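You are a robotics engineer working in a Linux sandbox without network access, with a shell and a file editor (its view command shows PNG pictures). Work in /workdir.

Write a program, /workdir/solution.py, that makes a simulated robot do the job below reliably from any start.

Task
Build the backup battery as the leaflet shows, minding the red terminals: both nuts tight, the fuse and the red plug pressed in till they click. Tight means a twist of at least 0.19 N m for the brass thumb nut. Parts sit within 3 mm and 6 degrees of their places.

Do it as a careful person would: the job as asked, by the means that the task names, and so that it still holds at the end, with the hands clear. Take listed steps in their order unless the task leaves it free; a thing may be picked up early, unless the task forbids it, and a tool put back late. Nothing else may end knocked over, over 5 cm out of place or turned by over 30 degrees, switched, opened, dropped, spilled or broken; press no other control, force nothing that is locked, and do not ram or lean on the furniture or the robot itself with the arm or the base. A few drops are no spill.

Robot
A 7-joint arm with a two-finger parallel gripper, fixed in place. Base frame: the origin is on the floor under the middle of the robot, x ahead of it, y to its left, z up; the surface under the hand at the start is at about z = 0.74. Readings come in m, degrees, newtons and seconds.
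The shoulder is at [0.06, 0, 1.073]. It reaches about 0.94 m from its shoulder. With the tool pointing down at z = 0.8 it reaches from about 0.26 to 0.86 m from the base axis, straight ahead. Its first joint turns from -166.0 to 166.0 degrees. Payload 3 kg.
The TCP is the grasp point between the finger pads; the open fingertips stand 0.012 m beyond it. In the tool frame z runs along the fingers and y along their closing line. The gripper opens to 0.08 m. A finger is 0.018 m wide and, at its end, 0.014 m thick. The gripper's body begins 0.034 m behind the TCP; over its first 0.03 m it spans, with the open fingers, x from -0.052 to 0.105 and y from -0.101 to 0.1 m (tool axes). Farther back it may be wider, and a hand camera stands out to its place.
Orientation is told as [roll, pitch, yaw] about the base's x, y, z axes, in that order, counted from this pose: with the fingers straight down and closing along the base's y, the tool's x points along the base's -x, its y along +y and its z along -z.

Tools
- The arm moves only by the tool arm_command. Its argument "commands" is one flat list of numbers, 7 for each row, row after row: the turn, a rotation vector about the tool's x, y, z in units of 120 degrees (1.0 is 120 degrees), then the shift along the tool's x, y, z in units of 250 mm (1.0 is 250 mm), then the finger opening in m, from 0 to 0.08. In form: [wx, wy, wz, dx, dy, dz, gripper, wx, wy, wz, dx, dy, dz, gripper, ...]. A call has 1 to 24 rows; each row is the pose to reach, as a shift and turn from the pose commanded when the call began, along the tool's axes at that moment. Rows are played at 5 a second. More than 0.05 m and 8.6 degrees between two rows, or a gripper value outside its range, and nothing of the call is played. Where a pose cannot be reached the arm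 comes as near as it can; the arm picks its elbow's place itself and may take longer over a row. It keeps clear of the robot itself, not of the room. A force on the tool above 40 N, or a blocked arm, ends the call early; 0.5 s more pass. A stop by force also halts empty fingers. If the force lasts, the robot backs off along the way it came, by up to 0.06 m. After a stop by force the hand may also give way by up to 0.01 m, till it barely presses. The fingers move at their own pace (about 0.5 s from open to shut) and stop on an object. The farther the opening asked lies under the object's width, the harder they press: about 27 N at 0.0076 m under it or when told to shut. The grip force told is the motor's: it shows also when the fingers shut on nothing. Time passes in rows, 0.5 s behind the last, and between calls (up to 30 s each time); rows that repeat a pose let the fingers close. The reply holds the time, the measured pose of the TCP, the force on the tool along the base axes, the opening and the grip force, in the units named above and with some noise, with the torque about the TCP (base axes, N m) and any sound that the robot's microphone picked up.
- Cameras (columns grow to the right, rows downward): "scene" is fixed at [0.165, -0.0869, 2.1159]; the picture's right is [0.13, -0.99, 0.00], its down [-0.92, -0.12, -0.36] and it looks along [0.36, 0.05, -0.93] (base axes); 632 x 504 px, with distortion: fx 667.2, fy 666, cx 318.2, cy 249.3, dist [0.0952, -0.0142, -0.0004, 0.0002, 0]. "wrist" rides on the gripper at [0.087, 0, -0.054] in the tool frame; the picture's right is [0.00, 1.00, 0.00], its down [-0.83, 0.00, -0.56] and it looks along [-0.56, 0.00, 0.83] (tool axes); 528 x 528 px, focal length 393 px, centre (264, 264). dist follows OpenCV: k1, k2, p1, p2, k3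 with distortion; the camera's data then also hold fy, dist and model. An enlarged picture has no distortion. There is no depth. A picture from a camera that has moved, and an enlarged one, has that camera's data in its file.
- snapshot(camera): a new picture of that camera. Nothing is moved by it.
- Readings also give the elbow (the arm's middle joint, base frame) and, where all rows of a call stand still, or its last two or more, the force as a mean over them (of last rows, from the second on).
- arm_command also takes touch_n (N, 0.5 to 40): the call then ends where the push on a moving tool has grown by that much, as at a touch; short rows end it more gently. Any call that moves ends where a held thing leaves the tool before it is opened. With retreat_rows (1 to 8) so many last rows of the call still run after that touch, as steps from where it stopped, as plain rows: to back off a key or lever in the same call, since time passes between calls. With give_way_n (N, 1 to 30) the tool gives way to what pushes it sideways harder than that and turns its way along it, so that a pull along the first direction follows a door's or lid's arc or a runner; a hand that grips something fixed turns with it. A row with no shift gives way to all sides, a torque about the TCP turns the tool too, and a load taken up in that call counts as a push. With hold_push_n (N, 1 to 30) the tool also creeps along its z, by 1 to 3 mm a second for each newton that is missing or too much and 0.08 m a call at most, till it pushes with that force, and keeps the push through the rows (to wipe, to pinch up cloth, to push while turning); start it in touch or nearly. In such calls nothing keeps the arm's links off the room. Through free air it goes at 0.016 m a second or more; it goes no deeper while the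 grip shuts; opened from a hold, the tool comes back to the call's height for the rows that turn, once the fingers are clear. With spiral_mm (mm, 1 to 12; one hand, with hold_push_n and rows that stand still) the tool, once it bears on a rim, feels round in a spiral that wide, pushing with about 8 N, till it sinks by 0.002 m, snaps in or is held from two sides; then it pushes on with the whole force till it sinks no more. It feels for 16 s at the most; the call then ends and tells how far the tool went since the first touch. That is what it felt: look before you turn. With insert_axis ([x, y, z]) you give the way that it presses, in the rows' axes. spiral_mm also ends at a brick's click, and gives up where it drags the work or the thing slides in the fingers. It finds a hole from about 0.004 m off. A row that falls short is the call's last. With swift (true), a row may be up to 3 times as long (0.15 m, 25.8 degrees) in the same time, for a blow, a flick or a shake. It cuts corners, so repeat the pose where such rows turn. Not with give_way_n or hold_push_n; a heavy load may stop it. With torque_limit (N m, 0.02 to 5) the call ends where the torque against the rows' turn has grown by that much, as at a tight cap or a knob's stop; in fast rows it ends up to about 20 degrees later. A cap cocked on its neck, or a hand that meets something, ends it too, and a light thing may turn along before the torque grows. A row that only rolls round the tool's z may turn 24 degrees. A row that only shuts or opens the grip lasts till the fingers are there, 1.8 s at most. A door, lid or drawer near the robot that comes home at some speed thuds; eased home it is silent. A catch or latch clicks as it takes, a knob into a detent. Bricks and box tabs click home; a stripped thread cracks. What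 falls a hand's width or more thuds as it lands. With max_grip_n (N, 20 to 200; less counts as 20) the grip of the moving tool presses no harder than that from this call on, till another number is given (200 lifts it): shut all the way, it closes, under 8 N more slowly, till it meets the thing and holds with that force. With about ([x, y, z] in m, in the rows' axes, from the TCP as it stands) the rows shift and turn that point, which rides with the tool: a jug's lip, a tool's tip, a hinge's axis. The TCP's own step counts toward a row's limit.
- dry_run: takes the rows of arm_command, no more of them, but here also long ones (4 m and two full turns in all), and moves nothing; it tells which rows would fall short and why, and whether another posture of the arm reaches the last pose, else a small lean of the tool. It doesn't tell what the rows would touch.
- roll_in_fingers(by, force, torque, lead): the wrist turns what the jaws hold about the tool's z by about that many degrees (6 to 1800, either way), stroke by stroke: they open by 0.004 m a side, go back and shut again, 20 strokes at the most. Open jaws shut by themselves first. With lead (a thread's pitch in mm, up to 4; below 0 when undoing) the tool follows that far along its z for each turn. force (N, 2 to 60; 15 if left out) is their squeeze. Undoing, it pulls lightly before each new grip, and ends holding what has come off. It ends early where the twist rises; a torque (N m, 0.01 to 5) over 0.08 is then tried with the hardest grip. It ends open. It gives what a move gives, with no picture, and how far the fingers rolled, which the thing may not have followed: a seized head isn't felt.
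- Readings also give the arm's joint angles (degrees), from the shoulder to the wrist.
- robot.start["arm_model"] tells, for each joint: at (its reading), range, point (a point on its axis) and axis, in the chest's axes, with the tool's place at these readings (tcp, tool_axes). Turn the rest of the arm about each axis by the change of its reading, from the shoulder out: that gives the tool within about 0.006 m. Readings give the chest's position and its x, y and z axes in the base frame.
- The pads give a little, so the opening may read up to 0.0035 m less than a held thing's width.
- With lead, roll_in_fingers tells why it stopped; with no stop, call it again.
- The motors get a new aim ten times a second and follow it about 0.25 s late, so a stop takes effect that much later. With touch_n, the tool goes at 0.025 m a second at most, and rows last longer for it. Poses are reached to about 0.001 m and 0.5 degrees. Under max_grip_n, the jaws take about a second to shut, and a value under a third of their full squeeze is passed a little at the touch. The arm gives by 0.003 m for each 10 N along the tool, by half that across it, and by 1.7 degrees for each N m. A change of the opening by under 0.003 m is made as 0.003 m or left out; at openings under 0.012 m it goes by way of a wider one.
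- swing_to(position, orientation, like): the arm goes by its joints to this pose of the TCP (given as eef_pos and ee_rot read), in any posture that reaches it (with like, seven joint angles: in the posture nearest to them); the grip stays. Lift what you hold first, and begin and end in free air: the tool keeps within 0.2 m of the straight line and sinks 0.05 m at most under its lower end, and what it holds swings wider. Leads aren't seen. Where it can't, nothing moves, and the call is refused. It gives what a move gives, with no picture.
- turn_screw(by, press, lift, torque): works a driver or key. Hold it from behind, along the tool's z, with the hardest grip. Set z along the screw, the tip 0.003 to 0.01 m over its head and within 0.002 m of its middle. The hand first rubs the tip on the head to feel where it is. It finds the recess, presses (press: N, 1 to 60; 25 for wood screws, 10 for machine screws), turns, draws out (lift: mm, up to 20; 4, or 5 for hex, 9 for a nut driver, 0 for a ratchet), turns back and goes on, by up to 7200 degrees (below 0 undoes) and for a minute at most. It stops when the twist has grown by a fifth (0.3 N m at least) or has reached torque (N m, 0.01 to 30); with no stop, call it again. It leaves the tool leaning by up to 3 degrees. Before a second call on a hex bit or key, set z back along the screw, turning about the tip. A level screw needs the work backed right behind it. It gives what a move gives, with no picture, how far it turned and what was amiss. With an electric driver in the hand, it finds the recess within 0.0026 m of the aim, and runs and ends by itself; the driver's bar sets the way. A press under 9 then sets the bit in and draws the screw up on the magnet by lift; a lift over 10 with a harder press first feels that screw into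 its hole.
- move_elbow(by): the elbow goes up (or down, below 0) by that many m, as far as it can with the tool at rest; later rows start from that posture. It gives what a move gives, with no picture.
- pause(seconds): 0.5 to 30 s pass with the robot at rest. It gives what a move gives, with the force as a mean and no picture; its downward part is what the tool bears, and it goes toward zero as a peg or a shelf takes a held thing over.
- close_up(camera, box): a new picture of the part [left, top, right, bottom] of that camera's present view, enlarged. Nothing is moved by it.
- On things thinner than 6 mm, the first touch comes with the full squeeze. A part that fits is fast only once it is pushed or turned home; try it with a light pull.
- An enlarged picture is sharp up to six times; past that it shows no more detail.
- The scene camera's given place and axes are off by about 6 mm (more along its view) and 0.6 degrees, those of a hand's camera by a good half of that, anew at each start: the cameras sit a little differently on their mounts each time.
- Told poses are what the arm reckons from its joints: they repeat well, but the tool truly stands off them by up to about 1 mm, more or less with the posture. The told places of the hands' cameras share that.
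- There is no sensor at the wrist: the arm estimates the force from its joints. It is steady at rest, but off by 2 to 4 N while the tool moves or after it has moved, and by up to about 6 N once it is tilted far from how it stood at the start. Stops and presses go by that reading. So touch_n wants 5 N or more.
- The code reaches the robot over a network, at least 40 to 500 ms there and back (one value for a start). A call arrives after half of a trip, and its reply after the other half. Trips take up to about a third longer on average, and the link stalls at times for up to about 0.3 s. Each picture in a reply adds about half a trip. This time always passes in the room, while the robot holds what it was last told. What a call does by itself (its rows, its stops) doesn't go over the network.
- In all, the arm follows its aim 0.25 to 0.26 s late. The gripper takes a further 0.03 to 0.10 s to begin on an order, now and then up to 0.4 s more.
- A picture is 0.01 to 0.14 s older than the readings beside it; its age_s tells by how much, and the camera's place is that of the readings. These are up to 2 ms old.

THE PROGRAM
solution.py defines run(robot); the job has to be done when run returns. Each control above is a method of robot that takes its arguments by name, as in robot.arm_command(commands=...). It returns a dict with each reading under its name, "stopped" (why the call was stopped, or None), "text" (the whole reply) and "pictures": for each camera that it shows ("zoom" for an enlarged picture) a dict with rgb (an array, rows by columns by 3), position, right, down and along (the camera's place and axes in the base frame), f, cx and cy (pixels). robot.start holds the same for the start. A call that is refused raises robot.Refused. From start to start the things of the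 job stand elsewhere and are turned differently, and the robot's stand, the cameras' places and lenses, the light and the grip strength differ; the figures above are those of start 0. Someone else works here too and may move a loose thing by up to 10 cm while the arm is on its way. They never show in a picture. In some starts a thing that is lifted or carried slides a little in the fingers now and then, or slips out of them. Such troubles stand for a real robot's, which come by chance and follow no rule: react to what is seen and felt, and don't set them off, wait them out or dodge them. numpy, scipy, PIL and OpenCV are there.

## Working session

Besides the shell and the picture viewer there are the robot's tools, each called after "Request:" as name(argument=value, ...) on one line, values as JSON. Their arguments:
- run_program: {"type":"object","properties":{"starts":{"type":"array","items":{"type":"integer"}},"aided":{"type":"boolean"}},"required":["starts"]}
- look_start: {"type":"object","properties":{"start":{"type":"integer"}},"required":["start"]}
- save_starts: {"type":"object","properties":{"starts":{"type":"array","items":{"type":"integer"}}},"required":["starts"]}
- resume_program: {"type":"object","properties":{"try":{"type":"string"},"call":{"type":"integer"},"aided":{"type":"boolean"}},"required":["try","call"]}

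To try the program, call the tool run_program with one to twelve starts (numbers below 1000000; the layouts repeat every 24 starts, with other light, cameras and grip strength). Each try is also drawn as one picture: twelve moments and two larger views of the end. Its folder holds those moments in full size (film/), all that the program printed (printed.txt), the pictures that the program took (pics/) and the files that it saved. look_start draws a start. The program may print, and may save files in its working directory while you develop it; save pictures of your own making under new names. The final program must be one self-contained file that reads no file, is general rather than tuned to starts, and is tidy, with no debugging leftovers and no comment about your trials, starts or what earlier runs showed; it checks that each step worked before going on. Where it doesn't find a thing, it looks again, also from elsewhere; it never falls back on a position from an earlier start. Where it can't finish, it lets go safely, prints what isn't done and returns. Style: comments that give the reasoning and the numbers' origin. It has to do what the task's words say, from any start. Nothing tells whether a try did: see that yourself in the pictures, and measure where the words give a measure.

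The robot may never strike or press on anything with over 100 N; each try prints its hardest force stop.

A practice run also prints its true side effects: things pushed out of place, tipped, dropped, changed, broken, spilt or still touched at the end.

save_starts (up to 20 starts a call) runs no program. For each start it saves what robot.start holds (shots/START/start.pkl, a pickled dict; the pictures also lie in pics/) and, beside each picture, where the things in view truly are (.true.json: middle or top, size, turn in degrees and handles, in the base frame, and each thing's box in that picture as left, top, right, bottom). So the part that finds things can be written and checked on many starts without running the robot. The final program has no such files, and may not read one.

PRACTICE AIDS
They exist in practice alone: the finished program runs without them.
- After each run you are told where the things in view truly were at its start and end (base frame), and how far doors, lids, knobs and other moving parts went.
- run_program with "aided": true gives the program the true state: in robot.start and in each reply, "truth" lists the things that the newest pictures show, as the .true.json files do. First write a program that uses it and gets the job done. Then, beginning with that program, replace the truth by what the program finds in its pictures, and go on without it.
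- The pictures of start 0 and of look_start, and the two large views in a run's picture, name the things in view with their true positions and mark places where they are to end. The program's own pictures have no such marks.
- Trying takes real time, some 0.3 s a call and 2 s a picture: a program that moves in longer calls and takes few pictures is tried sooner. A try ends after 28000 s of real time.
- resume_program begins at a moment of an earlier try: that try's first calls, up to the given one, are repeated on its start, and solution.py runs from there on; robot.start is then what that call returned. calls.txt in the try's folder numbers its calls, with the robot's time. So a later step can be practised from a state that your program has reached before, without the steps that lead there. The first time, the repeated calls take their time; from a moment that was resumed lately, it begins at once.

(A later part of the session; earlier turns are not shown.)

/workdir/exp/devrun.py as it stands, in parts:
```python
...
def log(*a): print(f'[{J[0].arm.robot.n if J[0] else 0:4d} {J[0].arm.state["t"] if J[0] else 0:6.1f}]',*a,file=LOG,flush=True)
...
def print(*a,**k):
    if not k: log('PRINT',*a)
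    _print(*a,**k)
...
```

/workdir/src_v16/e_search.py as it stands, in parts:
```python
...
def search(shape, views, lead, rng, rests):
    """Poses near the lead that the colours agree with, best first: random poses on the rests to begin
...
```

```bash
cd /workdir; cat src/h_bench.py
```

```text
# ---------------------------------------------------------------- what stands where

class Bench:
    """The things on the table, kept up to date from the hand camera, and the ways between them."""

    def __init__(self, arm):
        self.arm, self.optics, self.rng = arm, Optics(), np.random.default_rng(0)
        self.things = []  # all but the held one
        self.built = []  # those of them that make up the battery so far, the frame first
        self.held = self.in_hand = None
        self.width = 0.0  # of the held part between the pads
        self.load_edges = 1.0  # the share of its edges that were last found
        self.trusted = []  # things that seemed gone since the last grip, but were found in their places
        self.mishaps = []  # the tool poses that were aimed at when something went amiss
        pictures = arm.robot.start["pictures"]
        self.lens = View(pictures["wrist"], self.optics)
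        self.camera = inv(arm.T) @ self.lens.told
        # The fixed camera is aimed at the work, so it tells in which direction to look.
        eye, along = (np.array(pictures["scene"][key], float) for key in ("position", "along"))
        self.ahead = pose(rz(heading(eye + along * (TABLE - eye[2]) / along[2])))
        self.places = apply(self.ahead, np.stack(np.meshgrid(
            np.arange(0.15, 1.1, 0.007), np.arange(-0.7, 0.7, 0.007), [TABLE], indexing="ij"), -1)[:, :, 0])
        self.margin = None  # how far inside the table's edge the places lie

    def named(self, name):
        return [thing for thing in self.things if thing.name == name]

    def loose(self, *names):
        return [thing for thing in self.things if thing.name in names and thing not in self.built]

    def obstacles(self, *ignored):
        return [TABLE_TOP] + [thing for thing in self.things if thing not in ignored]

    def place_of(self, point):
        """The index of the place under the point."""
        distances = np.linalg.norm(self.places - point, axis=2)
        return np.unravel_index(distances.argmin(), distances.shape)

    def distance_to(self, thing):
        """From each of the places to the thing's footprint."""
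        sides = ConvexHull(thing.corners[:, :2]).equations
        return (self.places[..., :2] @ sides[:, :2].T + sides[:, 2]).max(-1)

    def load(self):
        return self.held.at(self.arm.T @ self.in_hand)

    def carried(self):
        return hand(self.arm.opening) + ([self.held.at(self.in_hand)] if self.held else [])

    def arm_room(self, postures):
        """For each posture, the least gap that the wrist and the forearm leave."""
        _, points, axes = self.arm.kin.forward(postures)
        y, gaps = axes[:, 5], []
        for link, z in ((WRIST, axes[:, 6]), (FOREARM, axes[:, 4])):
            poses = pose(np.stack([np.cross(y, z), y, z], -1), points[:, 5])
            gaps.append(clearance(poses, [Thing("arm", link, np.eye(4))], self.obstacles()))
        return np.minimum(*gaps)

    # ---- getting about

    def loft(self, T, q, floor):
        """The way up from T till nothing hangs lower than floor over the table: straight up as far as
        the arm reaches, then drawn in toward the robot. Returns two poses and the last one's posture."""
        rise = max(0, TABLE + floor - min(apply(T, thing.corners)[:, 2].min() for thing in self.carried()))
        straight = pose(p=np.linspace(rise, 0, 12)[:, None] * UP) @ T
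        drawn = pose(p=rise * UP - np.arange(0, 0.3, 0.02)[:, None] * unit(T[:3, 3] * (1, 1, 0))) @ T
        first = straight[self.arm.kin.solve(straight, q)[1].argmax()]
        postures, reached = self.arm.kin.solve(drawn, q, relax=0.2)
        return first, drawn[reached.argmax()], postures[reached.argmax()]

    def clear_between(self, *poses):
        poses = np.array(poses)
        return clearance(poses[:-1], self.carried(), self.obstacles(), np.diff(poses[:, :3, 3], axis=0)).min() > 0

    def travel(self, T, q):
        """Up, across by the joints, and down to T: as low as leaves 25 mm of room all the way."""
        arm = self.arm
        distance, angle = gap(arm.T, T)
        if distance < 0.06 and angle < 15 and np.abs(arm.q - q).max() < 40 and self.clear_between(arm.T, T):
            return self.go(T)
        for floor, detour in ((0.13, 0), (0.19, 0), (0.25, 0), (0.25, 0.1), (0.3, 0.15)):
            (a0, a1, qa), (b0, b1, qb) = self.loft(arm.T, arm.q, floor), self.loft(T, q, floor)
            stops = [(b1, qb)]
            if detour:
                half = arm.kin.forward((qa + qb) / 2)[0][0]
                half[:3, 3] = unit(half[:3, 3] * (1, 1, 0)) * (0.62 - detour) + UP * max(a1[2, 3], b1[2, 3])
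                postures, reached = arm.kin.solve(half, (qa + qb) / 2)
                stops = [(half, postures[0])] * int(reached[0]) + stops
            corners = [qa] + [posture for _, posture in stops]
            way = np.concatenate([np.linspace(*leg, 30) for leg in itertools.pairwise(corners)])
            gaps = clearance(arm.kin.forward(way)[0], self.carried(), self.obstacles()), self.arm_room(way)
            if np.min(gaps) < 25 * MM or not self.clear_between(b1, b0, T):
                continue
            if gap(arm.T, a1)[0] > 5 * MM:
                self.go(a0, a1)
            swung = all(arm.swing(*stop) for stop in stops)
            self.check_hold()
            if swung:
                return self.go(b0, T)
        raise Setback("no free way")

    def go(self, *goals):
        done = self.arm.move(*goals)
        self.check_hold()
        if not done:
            raise Setback(f"stopped on the way: {self.arm.state['stopped']}")
        if np.greater(gap(self.arm.T, goals[-1]), (0.01, 5)).any():
            raise Setback("the arm fell short")

    def check_hold(self):
        """Fingers that have closed up have lost their part. It is looked for once it lies still."""
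        if self.held and self.arm.opening < max(0.5 * MM, 0.3 * self.width):
            part = self.release()
            part.T = shift(z=-part.lift) @ part.T
            self.arm.set_jaws(0.06)
            self.recover(part)
            raise Setback(f"the {part.name} slipped out of the fingers")

    def hold(self, part, in_hand, width):
        self.things.remove(part)
        self.held, self.in_hand, self.width, self.load_edges = part, in_hand, width, 1.0
        self.trusted, part.views = [], []

    def release(self):
        """Count the held part among the things on the table again."""
        part, part.T = self.held, self.arm.T @ self.in_hand
        self.things.append(part)
        self.held, self.arm.tip = None, np.zeros(3)
        return part

    # ---- taking pictures

    def look(self, *details, wide=True):
        """A picture from where the hand is, and enlarged ones round each of the sets of points."""
        T, robot, side = self.arm.T, self.arm.robot, self.lens.size[0]
        cover = fingers(T, self.arm.opening) + ([self.load()] if self.held else [])
        pictures = [robot.snapshot(camera="wrist")["pictures"]["wrist"]] if wide else []
        for points in details:
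            uv = self.lens.pixels(apply(inv(T @ self.camera @ self.optics.mount), points)).clip(0, side)
            size = np.clip(np.ptp(uv, axis=0).max() * 1.1 + 30, side / 5, side)
            corner = np.clip((uv.min(0) + uv.max(0) - size) / 2, 0, side - size)
            if size < 0.8 * side or not pictures:
                box = np.r_[corner, corner + size].clip(0, side).tolist()
                pictures.append(robot.close_up(camera="wrist", box=box)["pictures"]["zoom"])
        return [View(picture, self.optics, cover) for picture in pictures]

    def in_sight(self, things, tools, load):
        """For each tool pose, the share of the things' surface that is in the picture and not behind the load."""
        cameras = tools @ self.camera
        points = np.vstack([apply(thing.T, thing.shape.patches[0][::6]) for thing in things])
        rays = points - cameras[:, None, :3, 3]
        seen = self.lens.inside(self.lens.pixels(rays @ cameras[:, :3, :3]))
        i, j = np.nonzero(seen)
        seen[i, j] = load.shape.cast(apply(inv(load.T), cameras[i, :3, 3]), rays[i, j] @ load.T[:3, :3])[0] > 1
        return seen.mean(1)

    def vantage(self, point, distance, views=(), lowest=0.0):
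        """Go where the camera has the point in plain sight, from another side than the views had; if need be
        farther off. Where there is no such place within 0.7 m, the hand stays where it is."""
        R = np.array([rz(yaw) @ ry(lean) @ DOWN for yaw in range(0, 360, 20) for lean in (-12, 4, 20)] * 2)
        sight = self.camera[:3, :3] @ unit((0, -0.15, 1))  # above the picture's middle, clear of the fingers
        ranges = np.repeat((distance, distance + 0.07), len(R) // 2)
        eyes = point - R @ sight * ranges[:, None]
        poses = pose(R, eyes - R @ self.camera[:3, 3])
        q, usable = self.arm.kin.postures(poses)
        usable &= np.minimum(clearance(poses, self.carried(), self.obstacles()), self.arm_room(q)) > 28 * MM
        usable &= poses[:, 2, 3] > TABLE + lowest
        if not usable.any():
            return distance < 0.6 and self.vantage(point, distance + 0.14, views, lowest)
        others = [thing for thing in self.things if np.linalg.norm(thing.middle - point) > 15 * MM]
        cost = np.abs(q - self.arm.q).max(1) / 200 + 10 * ranges + 1000 * ~usable
        for k in np.nonzero(usable)[0]:
            cost[k] += 4 * hidden(point + 12 * MM * DIRECTIONS[:100:8], eyes[k], others).mean()
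            cost[k] -= min([angle_between(eyes[k] - point, view.eye - point) for view in views] + [50]) / 25
        self.travel(poses[cost.argmin()], q[cost.argmin()])

    def sweep(self, aside=0):
        """Pictures of the whole working area, on two arcs well above the leaflet's top (1 m)."""
        views = []
        for radius, height, lean, order in ((0.5, 1.17, 14, 1), (0.68, 1.14, 8, -1)):
            for azimuth in range(-40, 41, 20)[::order]:
                T = self.ahead @ pose(rz(azimuth + aside)) @ pose(ry(lean) @ DOWN, (radius, 0, height))
                q, reached = self.arm.kin.postures(T)
                if reached[0]:
                    self.travel(T, q[0])
                    views += self.look()
        return views

    def circle(self, point, count, distance=0.36):
        """Pictures of the point's surroundings from so many sides."""
        views = []
        for _ in range(count):
            self.vantage(point, distance, views, lowest=0.2)
            views += self.look()
        return views

    def scour(self):
        """Pictures of the whole table from new places, and of what the battery hides from those."""
        views = self.sweep(self.rng.uniform(-10, 10)) + self.circle(self.built[0].middle, 4, 0.4)
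        self.place_leaflet(views)  # a falling part may have pushed it
        return views

    # ---- finding things

    def paint(self, views, *ignored):
        for view in views:
            view.paint(thing for thing in self.things if thing not in ignored)

    def locate(self, thing, views, lead, rests, guesses=(), spreads=(3, 2, 1.2)):
        """Give the thing the best pose near the lead. Returns how well the colours (-1 to 1) and the
        edges (0 to 1) bear that out. The views have to be painted without it."""
        def fit(T):
            trial = thing.at(T)
            edges = settle(trial, views, [other for other in self.things if other is not thing], rests, spreads)
            score, area = (a[0] for a in agreement(thing.shape, trial.T[None], views))
            area = max(area, thing.shape.aspect)  # a sliver of the right colour proves little
            body, solid = apply(trial.T, thing.shape.solids[0].corners), self.built + self.named("leaflet")
            if thing.name in FACES and any(other.depth_of(body) > 3 * MM for other in solid):
                score /= 3  # a part's body can't lie that deep in the battery, or in the leaflet that pictures it
            return edges * score, score / area, edges, trial.T

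        poses = list(guesses)
        for T in search(thing.shape, views, lead, self.rng, rests):
            if len(poses) < 4 and all(np.greater(gap(nearest_twin(thing.name, T, other), other), (0.02, 40)).any()
                                      for other in poses):
                poses.append(T)
        fits = [fit(T) for T in poses]
        if thing.name == "nut":  # its colours tell little of which way up it is
            fits.append(fit(max(fits, key=lambda result: result[0])[3] @ OVERTURNED))
        _, colours, edges, thing.T = max(fits, key=lambda result: result[0])
        if orient(thing, views):
            _, colours, edges, thing.T = fit(thing.T)
        return colours, edges

    def seek(self, thing, views, rests):
        """Look for the thing anywhere on the table or on the battery. The views have to be painted."""
        ceiling = (0.4 * self.margin).clip(0, 0.06)  # higher up, the room would show past the table's edge
        if self.built:
            ceiling[self.distance_to(self.built[0]) < 0.01] = 0.2
        if thing.name == "frame" and self.built:  # nobody moves it by more than 10 cm
            ceiling[self.distance_to(self.built[0]) > 0.1] = 0
        heights = np.arange(0.007, ceiling.max(), 0.014)
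        grid, finds = self.places[:, :, None] + heights[:, None] * UP, []
        best = list(leads(thing.shape, views, grid, heights < ceiling[..., None]))
        for lead in best[:6] + best[:2] * 4:  # the search goes by chance, so the best leads get more tries
            thing.views = nearest_views(views, lead, 4)
            colours, edges = self.locate(thing, thing.views, lead, rests)
            if colours > 0.2 and edges > 0.25:
                finds.append((colours * edges, thing.T, thing.views))
                if colours > 0.45 and edges > 0.38:
                    break
        if finds:
            _, thing.T, thing.views = max(finds, key=lambda find: find[0])
            for view in views:
                view.add(thing)
        return bool(finds)

    def gather(self, views, *names):
        for name in names:
            thing = Thing(name, SHAPES[name], np.eye(4))
            if self.seek(thing, views, RESTS[name]):
                self.things.append(thing)

    def place_leaflet(self, views):
        leaflets = self.named("leaflet")
        self.things = (find_leaflet(views) or leaflets) + [thing for thing in self.things if thing not in leaflets]

    def survey(self):
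        """Find everything. Large things come first, so that their pixels can't pass for small ones."""
        views = []
        for aside in (0, 10, -10):
            views += self.sweep(aside)
            self.optics.white = white_of(views)
            self.things = find_leaflet(views)
            self.paint(views)
            self.margin = table_margin(views, self.places)
            self.gather(views, "frame")
            self.built = self.named("frame")
            if self.built and self.named("leaflet"):
                break
        if not self.built:
            raise Setback("the frame is nowhere to be seen")
        views += self.circle(self.built[0].middle, 5, 0.3)
        self.calibrate(self.built, views)
        self.place_leaflet(views)
        self.paint(views)
        self.gather(views, *["cell"] * 4)
        self.calibrate([thing for thing in self.things if thing.T[2, 2] > 0.99], views)
        # The dividers hide each other and their rack, so all four are looked for as one.
        pieces = [Thing("divider", SHAPES["divider"], T) for T in RACK_SLOTS]
        pieces.append(Thing("rack", SHAPES["rack"], np.eye(4)))
        whole = Thing("rack", joined(pieces, np.eye(4)), np.eye(4))
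        if self.seek(whole, views, STANDING):
            for piece in pieces:
                piece.T, piece.views = whole.T @ piece.T, list(whole.views)
            self.things += pieces
        self.take_stock(views)

    def take_stock(self, views):
        """Look in the painted views for whatever isn't accounted for."""
        for name, count in STOCK.items():
            self.gather(views, *[name] * (count - len(self.named(name))))

    def reconsider(self, doubtful):
        """Look anew, from near by and all over the table, for these things and for any that are missing."""
        views = [view for thing in doubtful for view in self.circle(thing.middle, 3)] + self.scour()
        self.things = [thing for thing in self.things if thing not in doubtful]
        self.paint(views)
        self.things += [thing for thing in doubtful if self.seek(thing, views, RESTS[thing.name])]
        self.take_stock(views)

    def calibrate(self, things, views):
        """Fit the camera's mount: only with the right one do the things stand still from all sides."""
        for thing in things:
            thing.T = rested(thing, STANDING)[0]
        adjust(things, views, self.things, (4, 2.5, 1.5, 1, 0.7), ON_TABLE, calibrate=True)
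        self.paint(views)
        for thing in things:
            orient(thing, views)

    # ---- keeping up to date

    def shows(self, thing, views):
        """How well the painted views' colours bear the thing out (-1 to 1), and the share of it that they see."""
        score, area = (a[0] for a in agreement(thing.shape, thing.T[None], views, rivals=0))
        return score / (area + 1e-9), area / thing.shape.aspect

    def outlined(self, thing, views):
        """Whether the thing's edges are where they should be; they show even where glare washes its colour out."""
        others = [other for other in self.things if other is not thing]
        return adjust([thing.at(thing.T)], views, others, (1.5, 1), (1, 1, 1, 1, 1, 1)) > 0.35

    def recover(self, thing):
        """Find a thing that isn't where it was: look round its old place, then everywhere."""
        group = self.built if thing in self.built else [thing]
        if thing.name == "rack":  # the dividers that stand in it go with it
            group += [part for part in self.loose("divider") if gap(part.T, thing.T)[0] < 0.045 and part.T[2, 2] > 0.95]
        whole = thing
        if len(group) > 1 or thing in self.built:
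            whole = Thing(group[0].name, joined(group, group[0].T), group[0].T)
        for everywhere in (False, True):
            views = self.scour() if everywhere else self.circle(whole.middle, 3)
            known, self.things = self.things, [other for other in self.things if other not in group]
            self.paint(views)
            found, self.things = self.seek(whole, views, RESTS[whole.name]), known
            if found:
                return move_together(group, whole.T)
        if thing not in self.built:
            self.things.remove(thing)
        raise Setback(f"a {whole.name} is nowhere to be seen")

    def shift_battery(self, T):
        move_together(self.built, T)

    @contextmanager
    def supposing(self, way):
        """For planning: the battery as if it had been slid along the way."""
        T = self.built[0].T
        self.shift_battery(shift(*way) @ T)
        try:
            yield
        finally:
            self.shift_battery(T)

    def check_around(self, view, *ignored):
        """Someone may have moved things: whatever the view should show and doesn't is looked for."""
        self.paint([view])
        for thing in self.things:
            if thing.name != "leaflet" and thing not in self.built[1:] + self.trusted + list(ignored):
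                (colours, seen), old = self.shows(thing, [view]), thing.middle
                if seen > 0.4 and colours < 0 and not self.outlined(thing, [view]):
                    self.trusted.append(thing)
                    self.recover(thing)
                    raise Setback(f"a {thing.name} lies {np.linalg.norm(thing.middle - old):.3f} m from where it was")

    def review(self, point):
        """After a bump: see whether all round the point stands where it is thought to."""
        self.trusted, views = [], self.circle(point, 3)
        if np.linalg.norm(point - self.built[0].middle) < 0.25 and self.sight_battery(views) < 0.3:
            self.recover(self.built[0])
        for view in views:
            self.check_around(view)

    def inspect(self, part):
        """Fit a loose part closely from where the hand hovers."""
        views, old = self.look(part.corners), part.T
        self.check_around(views[0], part)
        self.paint(views + part.views, part)
        edges = settle(part, views, self.things, RESTS[part.name], (4, 2, 1))
        if edges < 0.5 and self.shows(part, views)[0] < 0.15:
            part.T = old
            self.recover(part)
            raise Setback(f"the {part.name} isn't where it was")
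        part.views = views + (part.views[:3] if gap(old, part.T)[0] < 4 * MM else [])
        edges = self.locate(part, part.views, part.middle, RESTS[part.name], [part.T], (2, 1.2, 0.7))[1]
        if edges < 0.33 and part not in self.trusted:
            self.trusted.append(part)
            self.recover(part)
            raise Setback(f"the {part.name} can't be made out from there")
        part.T = nearest_twin(part.name, part.T, old)

    def sight_load(self, views):
        """Fit the held part in the fingers. The pads square it up, but it may slide and swivel on them:
        unless it shows as well as before and in the same place, it is sought from other poses too."""
        T, load = self.arm.T, views[0].cover[2]

        def fit(start, *coarse):
            trial = load.at(start)
            if coarse:
                adjust([trial], views, self.things, coarse, (1.5, 8, 2, 5, 0.8, 5), T[:3, :3])
            return adjust([trial], views, self.things, (1.5, 0.8, 0.5), (1, 2, 1.5, 1.5, 0.6, 1.5), T[:3, :3]), trial.T

        for view in views:
            view.cover.remove(load)
        self.paint(views)
        edges, found = fit(load.T)
        fits = [fit(found @ OVERTURNED, 3, 2)] if load.name == "nut" else []
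        if edges < 0.93 * self.load_edges or gap(found, load.T)[0] > 1.5 * MM:
            fits += [fit(shift(z=-drop * MM) @ load.T) for drop in range(3, 19, 3)] + [fit(load.T, 3, 2)]
            fits += [fit(start, 3, 2) for start in search_held(load, views, T, self.rng)[:3]]
        rivals = [rival for rival in fits if rival[0] > 1.06 * edges]
        edges, found = max(rivals, key=lambda rival: rival[0], default=(edges, found))
        self.load_edges, load.T = edges, found if edges > 0.3 else load.T
        self.in_hand = inv(T) @ load.T
        self.arm.tip = self.in_hand[:3, 3]
        for view in views:
            view.cover.append(load)

    def sight_holder(self, views):
        """Fit the holder, which only its slots tell end from end. Returns the share of its edges that were found."""
        holder = self.named("holder")[0]
        others = [thing for thing in self.things if thing is not holder]
        ways = [holder.at(rested(holder, STANDING)[0] @ pose(rz(spin))) for spin in (0, 180)]
        edges = [adjust([way], views, others, (3, 1.5, 0.8, 0.5), (0.1, 0.1, 3, 3, 3, 0.5)) for way in ways]
        turned = edges[1] > 1.1 * edges[0]
        holder.T = ways[turned].T
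        if turned:
            raise Setback("the holder stands the other way round")
        return edges[0]

    def sight_battery(self, views, closely=()):
        """Fit all that is built as one piece, then the parts with these numbers by themselves. The slack
        in height and tilt takes up the arm's own error in this posture, so that the fit is true as seen
        from the hand. Only where the edges don't bear out a small shift is a larger one tried."""
        frame, flat = self.built[0], rested(self.built[0], STANDING)[0]
        fits = []
        for spreads, slack in (((1.5, 0.8, 0.5), (0.1, 0.1, 0.4, 1, 1, 0.6)), ((5, 3, 1.5, 0.8, 0.5), ON_TABLE)):
            self.shift_battery(flat)
            fits.append((adjust(self.built, views, self.things, spreads, slack), frame.T))
            if fits[0][0] > 0.42:
                break
        edges, T = fits[-1] if fits[-1][0] > max(1.2 * fits[0][0], 0.35) else fits[0]
        self.shift_battery(T if edges > 0.2 else flat)
        for k in set(closely) - {0}:
            adjust([self.built[k]], views, self.things, (1, 0.6, 0.4), (0.3, 0.3, 0.7, 0.6, 0.6, 0.3))
        return edges

    def sight_stud(self, views, seat):
        """The lid hides the frame and has play on it: so a stud is fitted by itself, and the battery put to suit.
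        That holds across the line of sight; along it, a shift can't be told from one in height."""
        before = self.built[0].T @ seat.T
        stud = Thing("stud", STUD, before)
        axes = rz(heading(stud.middle - views[0].eye))
        if adjust([stud], views, self.built[1:], (2.5, 1.5, 0.8, 0.5), (0.01, 0.01, 0.01, 0.4, 2, 1), axes) > 0.3:
            self.shift_battery(shift(*(stud.T - before)[:2, 3]) @ self.built[0].T)
```

```bash
cd /workdir; python3 exp/m.py 053_start125 0264_load 0273_lost 0282_found; sed -n '/def feel/,/def roll/p' src/g_arm.py; for s in 96 124 117 98 121; do echo == $s; grep -n -A7 "HIGH GRIP divider" runs/053_start$s/log.txt | cut -c1-170 | grep -v "^--"; done
```

```text
    def feel(self, *goals, force=GUARD):
        """Like move, but slowly, and ending at a touch."""
        return self.move(*goals, step=0.01, touch_n=force)

    def swing(self, T, q):
        """Go by the joints to posture q; where the robot declines, lead the tool the same way by rows."""
        angles = Rotation.from_matrix(T[:3, :3] @ DOWN).as_euler("xyz", degrees=True)
        try:
            return self.call("swing_to", T, position=T[:3, 3].tolist(), orientation=angles.tolist(), like=q.tolist())
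        except Setback:
            return self.move(*self.kin.forward(np.linspace(self.q, q, 12))[0][1:-1], T) and gap(self.T, T)[0] < 0.01

    def set_jaws(self, opening):
        for _ in range(2):  # a stop by force would leave the fingers halted
            if self.roll([0] * 3, [min(opening, 0.08)] * 3):
                break
== 96
82:[ 251  374.9] HIGH GRIP divider 17
83-[ 261  389.2]   load 0.85 [ -0.3    0.63 -16.54]mm [ 0.14  0.27 -0.16]deg g 0.0148 27.8
84-[ 265  398.9] PRINT the left divider: the divider has slid almost out of the fingers
85-[ 265  398.9] plan the left divider at [0.67 0.16 0.8 ] w 16.0 tcp [ 0.29  0.   92.78] lean 5>6 seat cost 0.0 2.2s
86-[ 270  408.4]   inspect [0.6  0.57] [-5.32 -0.56 -1.7 ]mm [-0.06  3.38 -0.05]deg lift 4.7 tilt 2
87-[ 280  421.9]   load 0.74 [5.85 0.37 2.38]mm [-0.03 -5.45  0.13]deg g 0.0161 28.1
88-[ 280  421.9] replan 0 seat
89-[ 285  432.1]   load 0.79 [ 0.42 -0.92 -0.33]mm [-0.2   0.1  -0.22]deg g 0.0161 27.8
99:[ 303  460.4] HIGH GRIP divider 15
100-[ 312  472.6]    ! arm_command stopped in row 3: the held thing left the tool; the commanded pose is now the measured one F [1.4, -0.7, -1.3] g 0.0 None []
101-[ 313  476.0]   recover divider [0.67 0.12 0.79] shows (np.float64(0.7788465801975432), np.float64(0.8472900558965311))
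102-[ 322  490.8]   found [0.76 0.13 0.74] [0.99 0.61] lift -0.0 tilt 90
103-[ 322  490.8] PRINT the middle divider: the divider slipped out of the fingers
104-[ 322  490.8] plan the middle divider at [0.68 0.08 0.8 ] w 16.0 tcp [-0.29  0.   92.78] lean 6>6 seat cost 0.0 1.0s
105-[ 327  501.8]   inspect [0.85 0.39] [-0.27 -0.78  1.78]mm [ 0.11  0.67 -0.53]deg lift 7.7 tilt 1
106-[ 337  515.8]   load 0.77 [ 0.01  0.51 -1.86]mm [ 0.26  0.38 -0.07]deg g 0.0153 27.9
== 124
103:[ 318  513.1] HIGH GRIP divider 17
104-[ 328  526.3]   load 0.81 [  0.17   0.41 -16.45]mm [ 0.47 -0.37 -0.08]deg g 0.0149 24.9
105-[ 332  535.8] PRINT the left divider: the divider has slid almost out of the fingers
106-[ 332  535.8] plan the left divider at [0.42 0.72 0.8 ] w 16.0 tcp [ 0.29  0.   92.78] lean 5>6 seat cost 0.0 1.8s
107-[ 336  540.0]   inspect [0.98 0.72] [ 0.51 -0.78 -0.44]mm [-0.2  -1.46 -0.03]deg lift 6.3 tilt 3
108-[ 346  552.9]   load 0.77 [ 0.46 -0.68  0.97]mm [-0.17 -0.43  0.12]deg g 0.0158 24.9
109-[ 351  558.5]   load 0.81 [ 0.04  0.05 -0.49]mm [0.04 0.16 0.1 ]deg g 0.0158 25.4
110-[ 351  558.5]   battery 0.49 [0.41 0.06 1.44]mm [0.07 0.19 0.  ]deg
119:[ 371  585.2] HIGH GRIP divider 15
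120-[ 381  599.0]   load 0.80 [  0.35   0.2  -12.91]mm [ 0.59 -1.08  0.03]deg g 0.0149 25.0
121-[ 385  608.5] PRINT the middle divider: the divider has slid almost out of the fingers
122-[ 385  608.5] plan the middle divider at [0.39 0.74 0.8 ] w 16.0 tcp [ 0.58  0.   92.74] lean 13>12 seat cost 0.0 1.2s
123-[ 389  612.2]   inspect [0.9  0.59] [-1.67  0.4  -0.34]mm [-0.01 -0.82 -0.15]deg lift 6.0 tilt 0
124-[ 399  625.1]   load 0.80 [ 1.32 -1.08  0.41]mm [-0.52 -1.55  0.16]deg g 0.0158 25.3
125-[ 399  625.1] replan 0 seat
126-[ 404  632.0]   load 0.82 [ 0.23 -0.25 -0.45]mm [ 0.17 -0.12  0.05]deg g 0.0158 25.6
136:[ 422  654.8] HIGH GRIP divider 16
137-[ 432  668.4]   load 0.79 [ -0.57   0.14 -15.8 ]mm [ 0.34  0.19 -0.14]deg g 0.0149 25.0
138-[ 436  677.8] PRINT the right divider: the divider has slid almost out of the fingers
139-[ 436  677.8] plan the right divider at [0.35 0.75 0.8 ] w 16.0 tcp [ 2.36  0.   95.3 ] lean 24>24 seat cost 0.3 0.5s
140-[ 440  681.2]   inspect [0.98 0.61] [1.29 0.24 0.06]mm [ 0.14  0.21 -0.1 ]deg lift 6.0 tilt 0
141-[ 450  693.9]   load 0.76 [-1.5  -0.04  1.  ]mm [ 0.34  1.01 -0.19]deg g 0.0155 25.0
142-[ 451  696.6]    REFUSED swing_to it found no way there; nothing moved {'position': [0.5171397576122708, 0.5223760811849623, 1.084353293803673], 'orientation': [-0.37
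143-[ 456  706.0]   load 0.78 [ 1.27  0.73 -0.3 ]mm [-0.07 -0.18 -0.11]deg g 0.0155 25.1
== 117
80:[ 233  310.1] HIGH GRIP divider 17
81-[ 243  322.0]   load 0.74 [ -7.56  -1.49 -16.53]mm [-1.21  5.43  0.45]deg g 0.0148 31.0
82-[ 244  322.0]    ! arm_command stopped in row 9: the force on the tool changed by as much as was asked; the commanded pose now lies on the ro F [-0.5, -0.5, 0.3] g 0.0
83-[ 247  330.4] PRINT the left divider: the divider has slid almost out of the fingers
84-[ 247  330.4] plan the left divider at [0.48 0.65 0.82] w 16.0 tcp [-0.29  0.   92.78] lean 9>6 seat cost 0.0 1.9s
85-[ 251  334.4]   inspect [0.7  0.34] [10.25 -2.23 29.39]mm [ -0.97 -91.83   1.82]deg lift 50.5 tilt 95
86-[ 251  334.4] PRINT the left divider: the divider lies otherwise than it seemed
87-[ 251  334.4] plan the left divider at [0.5  0.61 0.8 ] w 16.0 tcp [ 0.58  0.   92.74] lean 12>12 seat cost 0.0 1.4s
118:[ 388  506.7] HIGH GRIP divider 15
119-[ 398  520.2]   recover divider [0.46 0.69 0.8 ] shows (np.float64(0.0), np.float64(0.0))
120-[ 407  530.9]   found [0.46 0.69 0.8 ] [0.93 0.55] lift 5.6 tilt 4
121-[ 407  530.9] PRINT the right divider: the grip on the divider failed
122-[ 407  530.9] plan the right divider at [0.46 0.69 0.8 ] w 16.0 tcp [-2.36  0.   95.3 ] lean 20>24 seat cost 0.3 1.0s
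123-[ 412  536.3]   inspect [0.94 0.54] [0.72 0.14 1.49]mm [ 0.04 -0.62 -0.08]deg lift 7.1 tilt 3
124-[ 422  548.1]   load 0.73 [-0.49  0.48 -1.25]mm [ 0.4  -0.19  0.04]deg g 0.0154 30.5
125-[ 423  550.7]    REFUSED swing_to it found no way there; nothing moved {'position': [0.6201639024831684, 0.4758379637771566, 1.0865541694443959], 'orientation': [0.44
== 98
84:[ 240  324.8] HIGH GRIP divider 17
85-[ 250  337.4]   load 0.78 [ -0.83   0.45 -16.45]mm [ 0.49 -0.08 -0.08]deg g 0.0148 29.1
86-[ 254  346.0] PRINT the left divider: the divider has slid almost out of the fingers
87-[ 254  346.0] plan the left divider at [0.65 0.19 0.8 ] w 16.0 tcp [-0.29  0.   92.78] lean 4>6 seat cost 0.0 1.3s
88-[ 259  354.6]   inspect [0.6  0.84] [-39.71  -0.23  -1.88]mm [-0.11 -2.89 -0.02]deg lift 5.2 tilt 1
89-[ 269  366.3]   load 0.79 [-0.46 -0.21  1.17]mm [0.05 0.04 0.04]deg g 0.016 29.5
90-[ 274  373.8]   load 0.86 [ 0.38  0.44 -0.57]mm [-0.13  0.02 -0.06]deg g 0.016 29.0
91-[ 274  373.8]   battery 0.50 [-0.17  0.01  1.09]mm [ 0.05  0.09 -0.06]deg
100:[ 298  403.5] HIGH GRIP divider 15
101-[ 308  415.6]   load 0.85 [ -0.18  -0.18 -15.09]mm [ 0.14 -0.16  0.05]deg g 0.0148 29.1
102-[ 312  424.3] PRINT the middle divider: the divider has slid almost out of the fingers
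103-[ 312  424.3] plan the middle divider at [0.65 0.15 0.8 ] w 16.0 tcp [ 0.29  0.   92.78] lean 5>6 seat cost 0.0 0.6s
104-[ 316  427.2]   inspect [0.55 0.76] [-0.08 -0.15  0.56]mm [-0.33 -0.51 -0.04]deg lift 6.2 tilt 2
105-[ 326  438.6]   load 0.78 [ 0.95 -0.39 -0.82]mm [ 0.03 -1.59  0.09]deg g 0.016 29.4
106-[ 330  446.6]   load 0.81 [-1.41  1.07  0.88]mm [-0.1   1.47 -0.12]deg g 0.016 29.1
107-[ 330  446.6]   battery 0.46 [ 0.14 -0.04  0.65]mm [ 0.06 -0.08 -0.07]deg
120:[ 364  488.5] HIGH GRIP divider 16
121-[ 374  500.7]   load 0.85 [ -0.41  -0.28 -16.41]mm [-0.01  0.27 -0.19]deg g 0.0148 28.5
122-[ 378  509.6] PRINT the right divider: the divider has slid almost out of the fingers
123-[ 378  509.6] plan the right divider at [0.65 0.19 0.8 ] w 16.0 tcp [-0.29  0.   92.78] lean 3>6 seat cost 0.0 0.7s
124-[ 382  512.5]   inspect [0.97 0.78] [ 0.21 -0.2   0.35]mm [-0.14  0.04  0.04]deg lift 6.1 tilt 3
125-[ 392  524.2]   load 0.84 [ 0.65 -0.02 -0.38]mm [ 0.11 -0.35 -0.11]deg g 0.016 29.0
126-[ 397  530.2]   load 0.84 [-0.17 -0.26  0.18]mm [-0.06  0.    0.07]deg g 0.016 28.9
127-[ 397  530.2]   battery 0.48 [ 0.04 -0.12  0.26]mm [-0.   -0.24  0.03]deg
== 121
102:[ 330  474.9] HIGH GRIP divider 17
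103-[ 340  486.8]   load 0.86 [  2.19   0.26 -16.56]mm [ 0.22 -1.06  0.17]deg g 0.0148 45.2
104-[ 341  486.8]    ! arm_command stopped in row 9: the force on the tool changed by as much as was asked; the commanded pose now lies on the ro F [-0.7, -1.5, -0.4] g 0
105-[ 344  495.3] PRINT the left divider: the divider has slid almost out of the fingers
106-[ 344  495.3] plan the left divider at [0.7  0.48 0.82] w 16.0 tcp [ 0.   0.  92.8] lean 0>0 seat cost 0.3 1.3s
107-[ 348  499.0]   inspect [0.95 0.77] [  2.38  -1.74 -22.86]mm [-0.36  1.69  0.36]deg lift 7.1 tilt 2
108-[ 358  510.8]   load 0.73 [-0.21 -0.37  0.19]mm [-0.18 -1.    0.14]deg g 0.0159 45.0
109-[ 363  516.6]   load 0.83 [-1.12  0.39 -0.53]mm [ 0.06  1.18 -0.11]deg g 0.0159 45.1
124:[ 396  559.4] HIGH GRIP divider 15
125-[ 406  573.6]   recover divider [0.7  0.52 0.8 ] shows (np.float64(0.0), np.float64(0.0))
126-[ 415  586.0]   found [0.7  0.52 0.8 ] [0.77 0.6 ] lift 6.1 tilt 3
127-[ 415  586.0] PRINT the middle divider: the grip on the divider failed
128-[ 415  586.0] plan the middle divider at [0.7  0.52 0.8 ] w 16.0 tcp [ 2.72  0.   98.37] lean 15>18 seat cost 0.6 2.4s
129-[ 420  595.7]   inspect [0.79 0.48] [ 0.37  0.35 -0.1 ]mm [-0.18 -0.15  0.32]deg lift 6.0 tilt 3
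130-[ 430  608.3]   load 0.79 [-0.04  0.43  1.5 ]mm [0.15 0.29 0.26]deg g 0.0151 45.4
131-[ 434  614.2]   load 0.78 [ 0.31  0.49 -0.36]mm [ 0.05 -0.17  0.15]deg g 0.0151 45.2
141:[ 452  637.8] HIGH GRIP divider 16
142-[ 462  650.0]   load 0.72 [  0.3    0.64 -14.66]mm [1.12 1.22 0.28]deg g 0.0148 45.2
143-[ 466  659.0] PRINT the right divider: the divider has slid almost out of the fingers
144-[ 466  659.0] plan the right divider at [0.7  0.56 0.8 ] w 16.0 tcp [ 1.65  0.   92.27] lean 36>36 seat cost 0.0 0.7s
145-[ 470  661.9]   inspect [0.93 0.53] [ 0.37 -0.1  -0.  ]mm [0.04 0.8  0.08]deg lift 7.8 tilt 1
146-[ 480  673.5]   load 0.64 [ 0.07 -1.1  -0.44]mm [-0.28  0.04 -0.05]deg g 0.0151 44.9
147-[ 481  675.2]    REFUSED swing_to it found no way there; nothing moved {'position': [0.5600401133674995, 0.32657458496572817, 1.0227472737262042], 'orientation': [0.3
148-[ 487  688.5]   load 0.70 [ 0.12  0.63 -0.6 ]mm [ 0.43 -0.    0.23]deg g 0.0151 45.3
```

View /workdir/tmp/m.png

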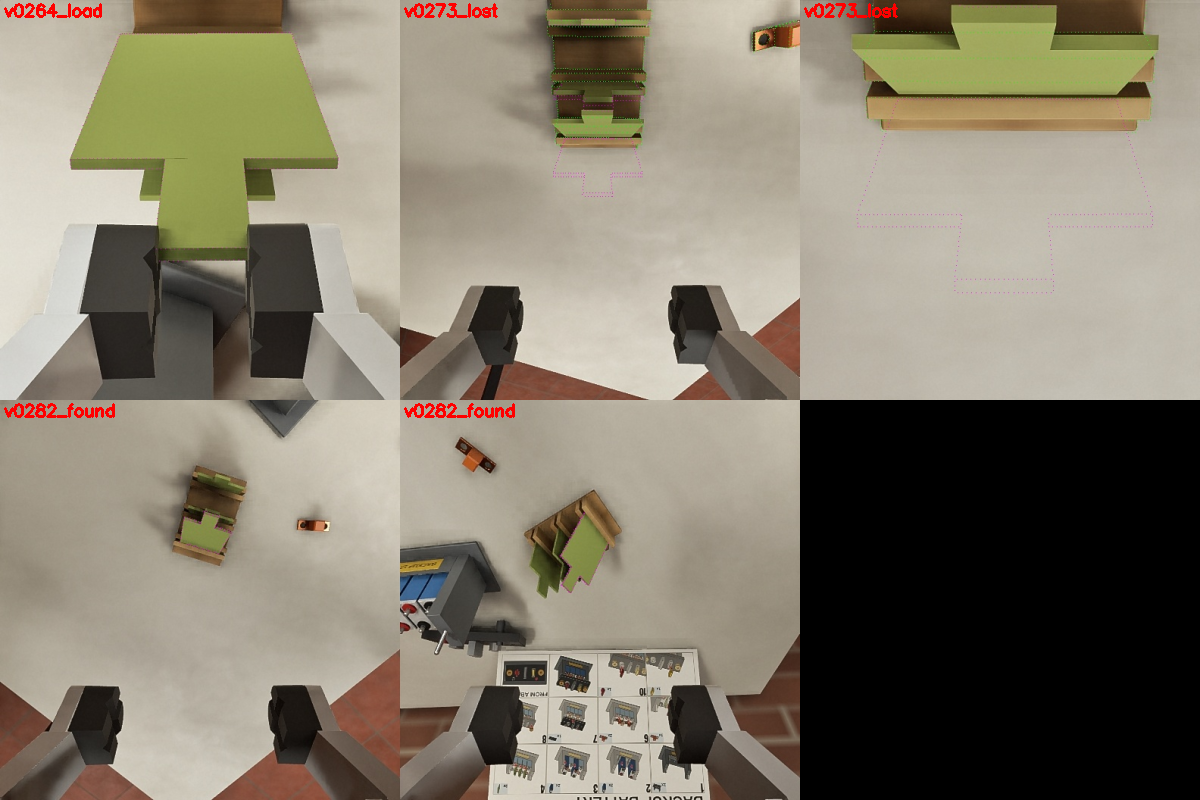

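```bash
cd /workdir; python3 - <<'E'
import glob,re,numpy as np
for f in sorted(glob.glob('runs/0[2-5]*/log.txt')):
    if '/053' in f: continue
    L=open(f).read().split('\n');plan=''
    for i,l in enumerate(L):
        if ' plan ' in l: plan=l.split('plan ')[1][:22]+' '+(re.search(r'lean \S+',l) or [''])[0]
        m=re.search(r'load (\S+) \[(.*?)\]mm \[(.*?)\]deg g (\S+)',l)
        if m and 'inspect' in L[i-1]:
            d=np.array(m[2].split(),float);a=np.array(m[3].split(),float)
            if np.linalg.norm(d)>7: print(f[5:18],plan,'|',m[1],d,a,m[4],'|',L[i-1][15:80])
E
grep -n GUARD src/*.py | head -3
```

```text
030_start27/l the right divider at [ lean 6>6 | 0.80 [ -0.24   0.45 -16.64] [-0.11 -0.12  0.05] 0.015 |  inspect [0.94 0.41] [0.34 0.13 0.  ]mm [ 0.   -0.   -0.07]deg li
030_start27/l the right front link a lean 12>12 | 0.85 [  0.13  -0.37 -10.33] [ 2.92  0.51 -0.26] 0.0129 |  inspect [0.84 0.81] [-1.53  0.89 -0.44]mm [-0.13  0.13 -0.16]deg
031_start29/l the right divider at [ lean 4>6 | 0.84 [  0.93  -0.49 -18.29] [ 0.04 -0.83 -0.02] 0.0148 |  inspect [0.97 0.5 ] [-0.61  0.03  0.33]mm [ 0.25  0.42 -0.33]deg
032_start29/l the right divider at [ lean 6>6 | 0.85 [  1.83   0.72 -13.38] [ 0.08 -1.38  0.05] 0.0151 |  inspect [0.93 0.52] [-2.12  0.44  0.  ]mm [ 0.   -0.    0.04]deg
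033_start51/l the left divider at [0 lean 6>6 | 0.79 [ 6.92 -0.58  1.76] [-0.56 -5.95  0.16] 0.0156 |  inspect [0.67 0.55] [-5.75 -0.05 -1.98]mm [-0.02  4.15 -0.26]deg
033_start55/l the middle divider at  lean 48>42 | 0.77 [-11.01  -0.58   0.09] [-0.44  1.07 -0.58] 0.0538 |  inspect [1.   0.82] [ 0.04 -0.65  0.19]mm [-0.01  0.16  0.12]deg
033_start55/l the middle divider at  lean 48>42 | 0.77 [-12.16  -0.33  -0.39] [-0.48  1.2  -0.74] 0.0538 |  inspect [1.   0.78] [-0.41  0.11 -0.48]mm [ 0.25 -0.01 -0.  ]deg
033_start59/l the middle divider at  lean 54>36 | 0.77 [10.24  0.04  0.04] [-0.26 -0.75 -0.16] 0.0538 |  inspect [1.   0.73] [-0.15 -0.55  0.84]mm [-0.14  0.04  0.1 ]deg
033_start59/l the middle divider at  lean 54>36 | 0.77 [11.13 -0.32  0.05] [-0.32 -0.83 -0.35] 0.0538 |  inspect [0.99 0.73] [0.14 0.75 1.34]mm [ 0.17  0.16 -0.12]deg li
033_start59/l the middle divider at  lean 48>42 | 0.74 [12.01  0.71 -0.7 ] [ 0.4  -1.02  0.04] 0.0538 |  inspect [0.99 0.75] [0.4  0.04 0.52]mm [-0.01 -0.07  0.21]deg li
033_start59/l the middle divider at  lean 48>42 | 0.75 [11.74  0.12 -0.16] [-0.08 -0.95  0.02] 0.0538 |  inspect [1.   0.77] [0.16 0.02 0.01]mm [ 0.04  0.02 -0.06]deg li
033_start59/l the middle divider at  lean 48>42 | 0.75 [11.38  0.25 -0.56] [ 0.03 -0.74 -0.12] 0.0538 |  inspect [1.   0.76] [0.08 0.22 0.86]mm [ 0.07 -0.24  0.04]deg li
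033_start59/l the middle divider at  lean 48>42 | 0.75 [11.34  0.54 -0.18] [ 0.53 -0.76 -0.43] 0.0538 |  inspect [0.99 0.77] [-0.21 -0.18  0.11]mm [-0.01 -0.13 -0.1 ]deg
033_start59/l the middle divider at  lean 48>42 | 0.77 [11.42  0.29 -0.65] [ 0.16 -0.78 -0.27] 0.0538 |  inspect [1.   0.76] [ 0.76 -0.36 -0.35]mm [-0.29 -0.33  0.11]deg
033_start59/l the middle divider at  lean 48>42 | 0.75 [11.73  0.96 -0.54] [ 0.57 -0.88 -0.1 ] 0.0538 |  inspect [0.99 0.76] [-0.61 -0.38  0.19]mm [-0.02  0.01 -0.12]deg
033_start59/l the middle divider at  lean 48>42 | 0.74 [ 1.195e+01  8.100e-01 -1.000e-02] [ 0.81 -0.97 -0.02] 0.0538 |  inspect [0.99 0.78] [-0.31 -0.06 -0.44]mm [ 0.04 -0.25 -0.03]deg
033_start59/l the middle divider at  lean 48>42 | 0.74 [11.24 -0.2  -0.22] [-0.39 -0.76  0.28] 0.0538 |  inspect [0.99 0.8 ] [ 0.09 -0.02 -0.21]mm [ 0.03 -0.13 -0.02]deg
033_start59/l the middle divider at  lean 48>42 | 0.76 [11.88 -0.52 -0.64] [-0.59 -0.91 -0.05] 0.0538 |  inspect [1.   0.78] [ 0.01  0.12 -0.29]mm [0.08 0.03 0.21]deg li
033_start59/l the middle divider at  lean 48>42 | 0.76 [11.49 -0.18 -0.23] [-0.18 -0.97  0.06] 0.0538 |  inspect [0.99 0.79] [ 0.03 -0.29  0.06]mm [ 0.01 -0.24  0.18]deg
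033_start59/l the middle divider at  lean 48>42 | 0.75 [11.16  0.07 -0.03] [ 0.09 -0.57 -0.12] 0.0538 |  inspect [0.99 0.79] [-0.27 -0.05 -0.55]mm [0.11 0.18 0.02]deg li
033_start59/l the middle divider at  lean 48>42 | 0.75 [11.49  0.43 -0.3 ] [ 0.18 -0.67 -0.03] 0.0538 |  inspect [0.99 0.78] [ 0.64  0.   -0.1 ]mm [ 0.04 -0.06  0.02]deg
033_start59/l the middle divider at  lean 48>42 | 0.75 [11.92  0.33  0.04] [ 0.24 -0.95  0.04] 0.0538 |  inspect [0.98 0.75] [ 0.25  0.14 -0.03]mm [-0.03 -0.04 -0.13]deg
034_start83/l the fuse at [0.63 0.04 lean 35>54 | 0.40 [-0.22 -9.29  1.18] [ 1.91 -0.18 -0.76] 0.0085 |  inspect [0.62 0.43] [-0.55 -0.44  1.2 ]mm [-5.12  0.96 -0.09]deg
034_start83/l the fuse at [0.63 0.04 lean 35>42 | 0.40 [ -0.42 -12.72  -3.15] [ 2.77 -0.45 -0.62] 0.0083 |  inspect [0.82 0.52] [ 0.09 -0.42  3.06]mm [-6.11 -0.35  0.5 ]deg
035_start107/ cell 4 at [0.69 0.13 0 lean 0>0 | 0.45 [-10.01   8.37   1.45] [12.16 11.83  1.  ] 0.0564 |  inspect [0.96 0.69] [ 0.82  0.44 -0.29]mm [ 0.12 -1.09  0.34]deg
038_start123/ the left divider at [0 lean 6>6 | 0.75 [6.35 0.25 3.01] [ 0.05 -5.62  0.  ] 0.016 |  inspect [0.69 0.5 ] [-5.78 -0.22 -1.59]mm [-0.16  3.94 -0.62]deg
038_start18/l the right divider at [ lean 6>6 | 0.85 [ -1.02   0.27 -14.88] [0.16 0.19 0.07] 0.0148 |  inspect [0.96 0.57] [-0.59  0.6   0.79]mm [-0.04 -1.12 -0.03]deg
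039_start147/ cell 1 at [0.36 0.43 0 lean 18>18 | 0.73 [  0.17  -0.56 -10.38] [ 0.06 -0.07 -0.02] 0.0558 |  inspect [0.74 0.54] [ 0.53 -0.39  0.  ]mm [0.   0.   0.14]deg li
039_start21/l the right front link a lean 30>21 | 0.35 [-19.76   4.83   5.61] [ 2.6  27.56 -9.73] 0.0133 |  inspect [0.91 0.63] [-0.32  0.07  0.59]mm [-0.5   1.24 -1.56]deg
039_start22/l the left divider at [0 lean 6>6 | 0.77 [-6.88 -0.67  1.79] [-0.47  5.64  0.05] 0.016 |  inspect [0.57 0.65] [ 6.54  0.8  -0.65]mm [ 0.59 -3.97 -0.24]deg
041_start36/l cell 3 at [0.48 0.4  0 lean 6>6 | 0.66 [ -1.89   0.55 -19.56] [0.27 0.27 0.81] 0.0524 |  inspect [0.78 0.42] [-0.22 -0.68 -0.  ]mm [ 0.   -0.    0.18]deg
042_start107/ the right divider at [ lean 6>6 | 0.73 [ -0.11   1.09 -16.24] [-0.02 -0.03  0.2 ] 0.015 |  inspect [0.94 0.57] [ 0.04 -0.15  0.43]mm [ 0.03 -1.35 -0.29]deg
047_start65/l cell 4 at [ 0.55 -0.12 lean 42>48 | 0.70 [-11.6   -0.09  -0.36] [0.16 0.02 0.31] 0.0559 |  inspect [0.93 0.73] [-0.77 -0.55  0.37]mm [-0.12 -0.17 -0.44]deg
049_start70/l the lid at [ 0.36 -0.0 lean 14>42 | 0.60 [ 0.76 24.73 18.52] [ 4.366e+01  3.000e-02 -2.000e-02] 0.0119 |  inspect [0.7  0.47] [-0.28  0.21 -0.11]mm [ 0.   -0.05 -0.1 ]deg
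052_start71/l the middle divider at  lean 6>6 | 0.82 [6.82 0.52 2.04] [-0.13 -5.29  0.05] 0.0161 |  inspect [0.64 0.61] [-5.85 -0.23 -0.86]mm [-0.51  3.95 -0.14]deg
052_start72/l the left divider at [0 lean 6>6 | 0.72 [  1.07   0.51 -18.17] [ 0.   -0.5   0.15] 0.0149 |  inspect [0.87 0.58] [-0.66 -0.21 -0.21]mm [ 0.22  1.8  -0.16]deg
src/g_arm.py:10:    GUARD = 10  # N: clear of the 2 to 6 N by which the force is misjudged in motion
src/g_arm.py:73:    def feel(self, *goals, force=GUARD):
```

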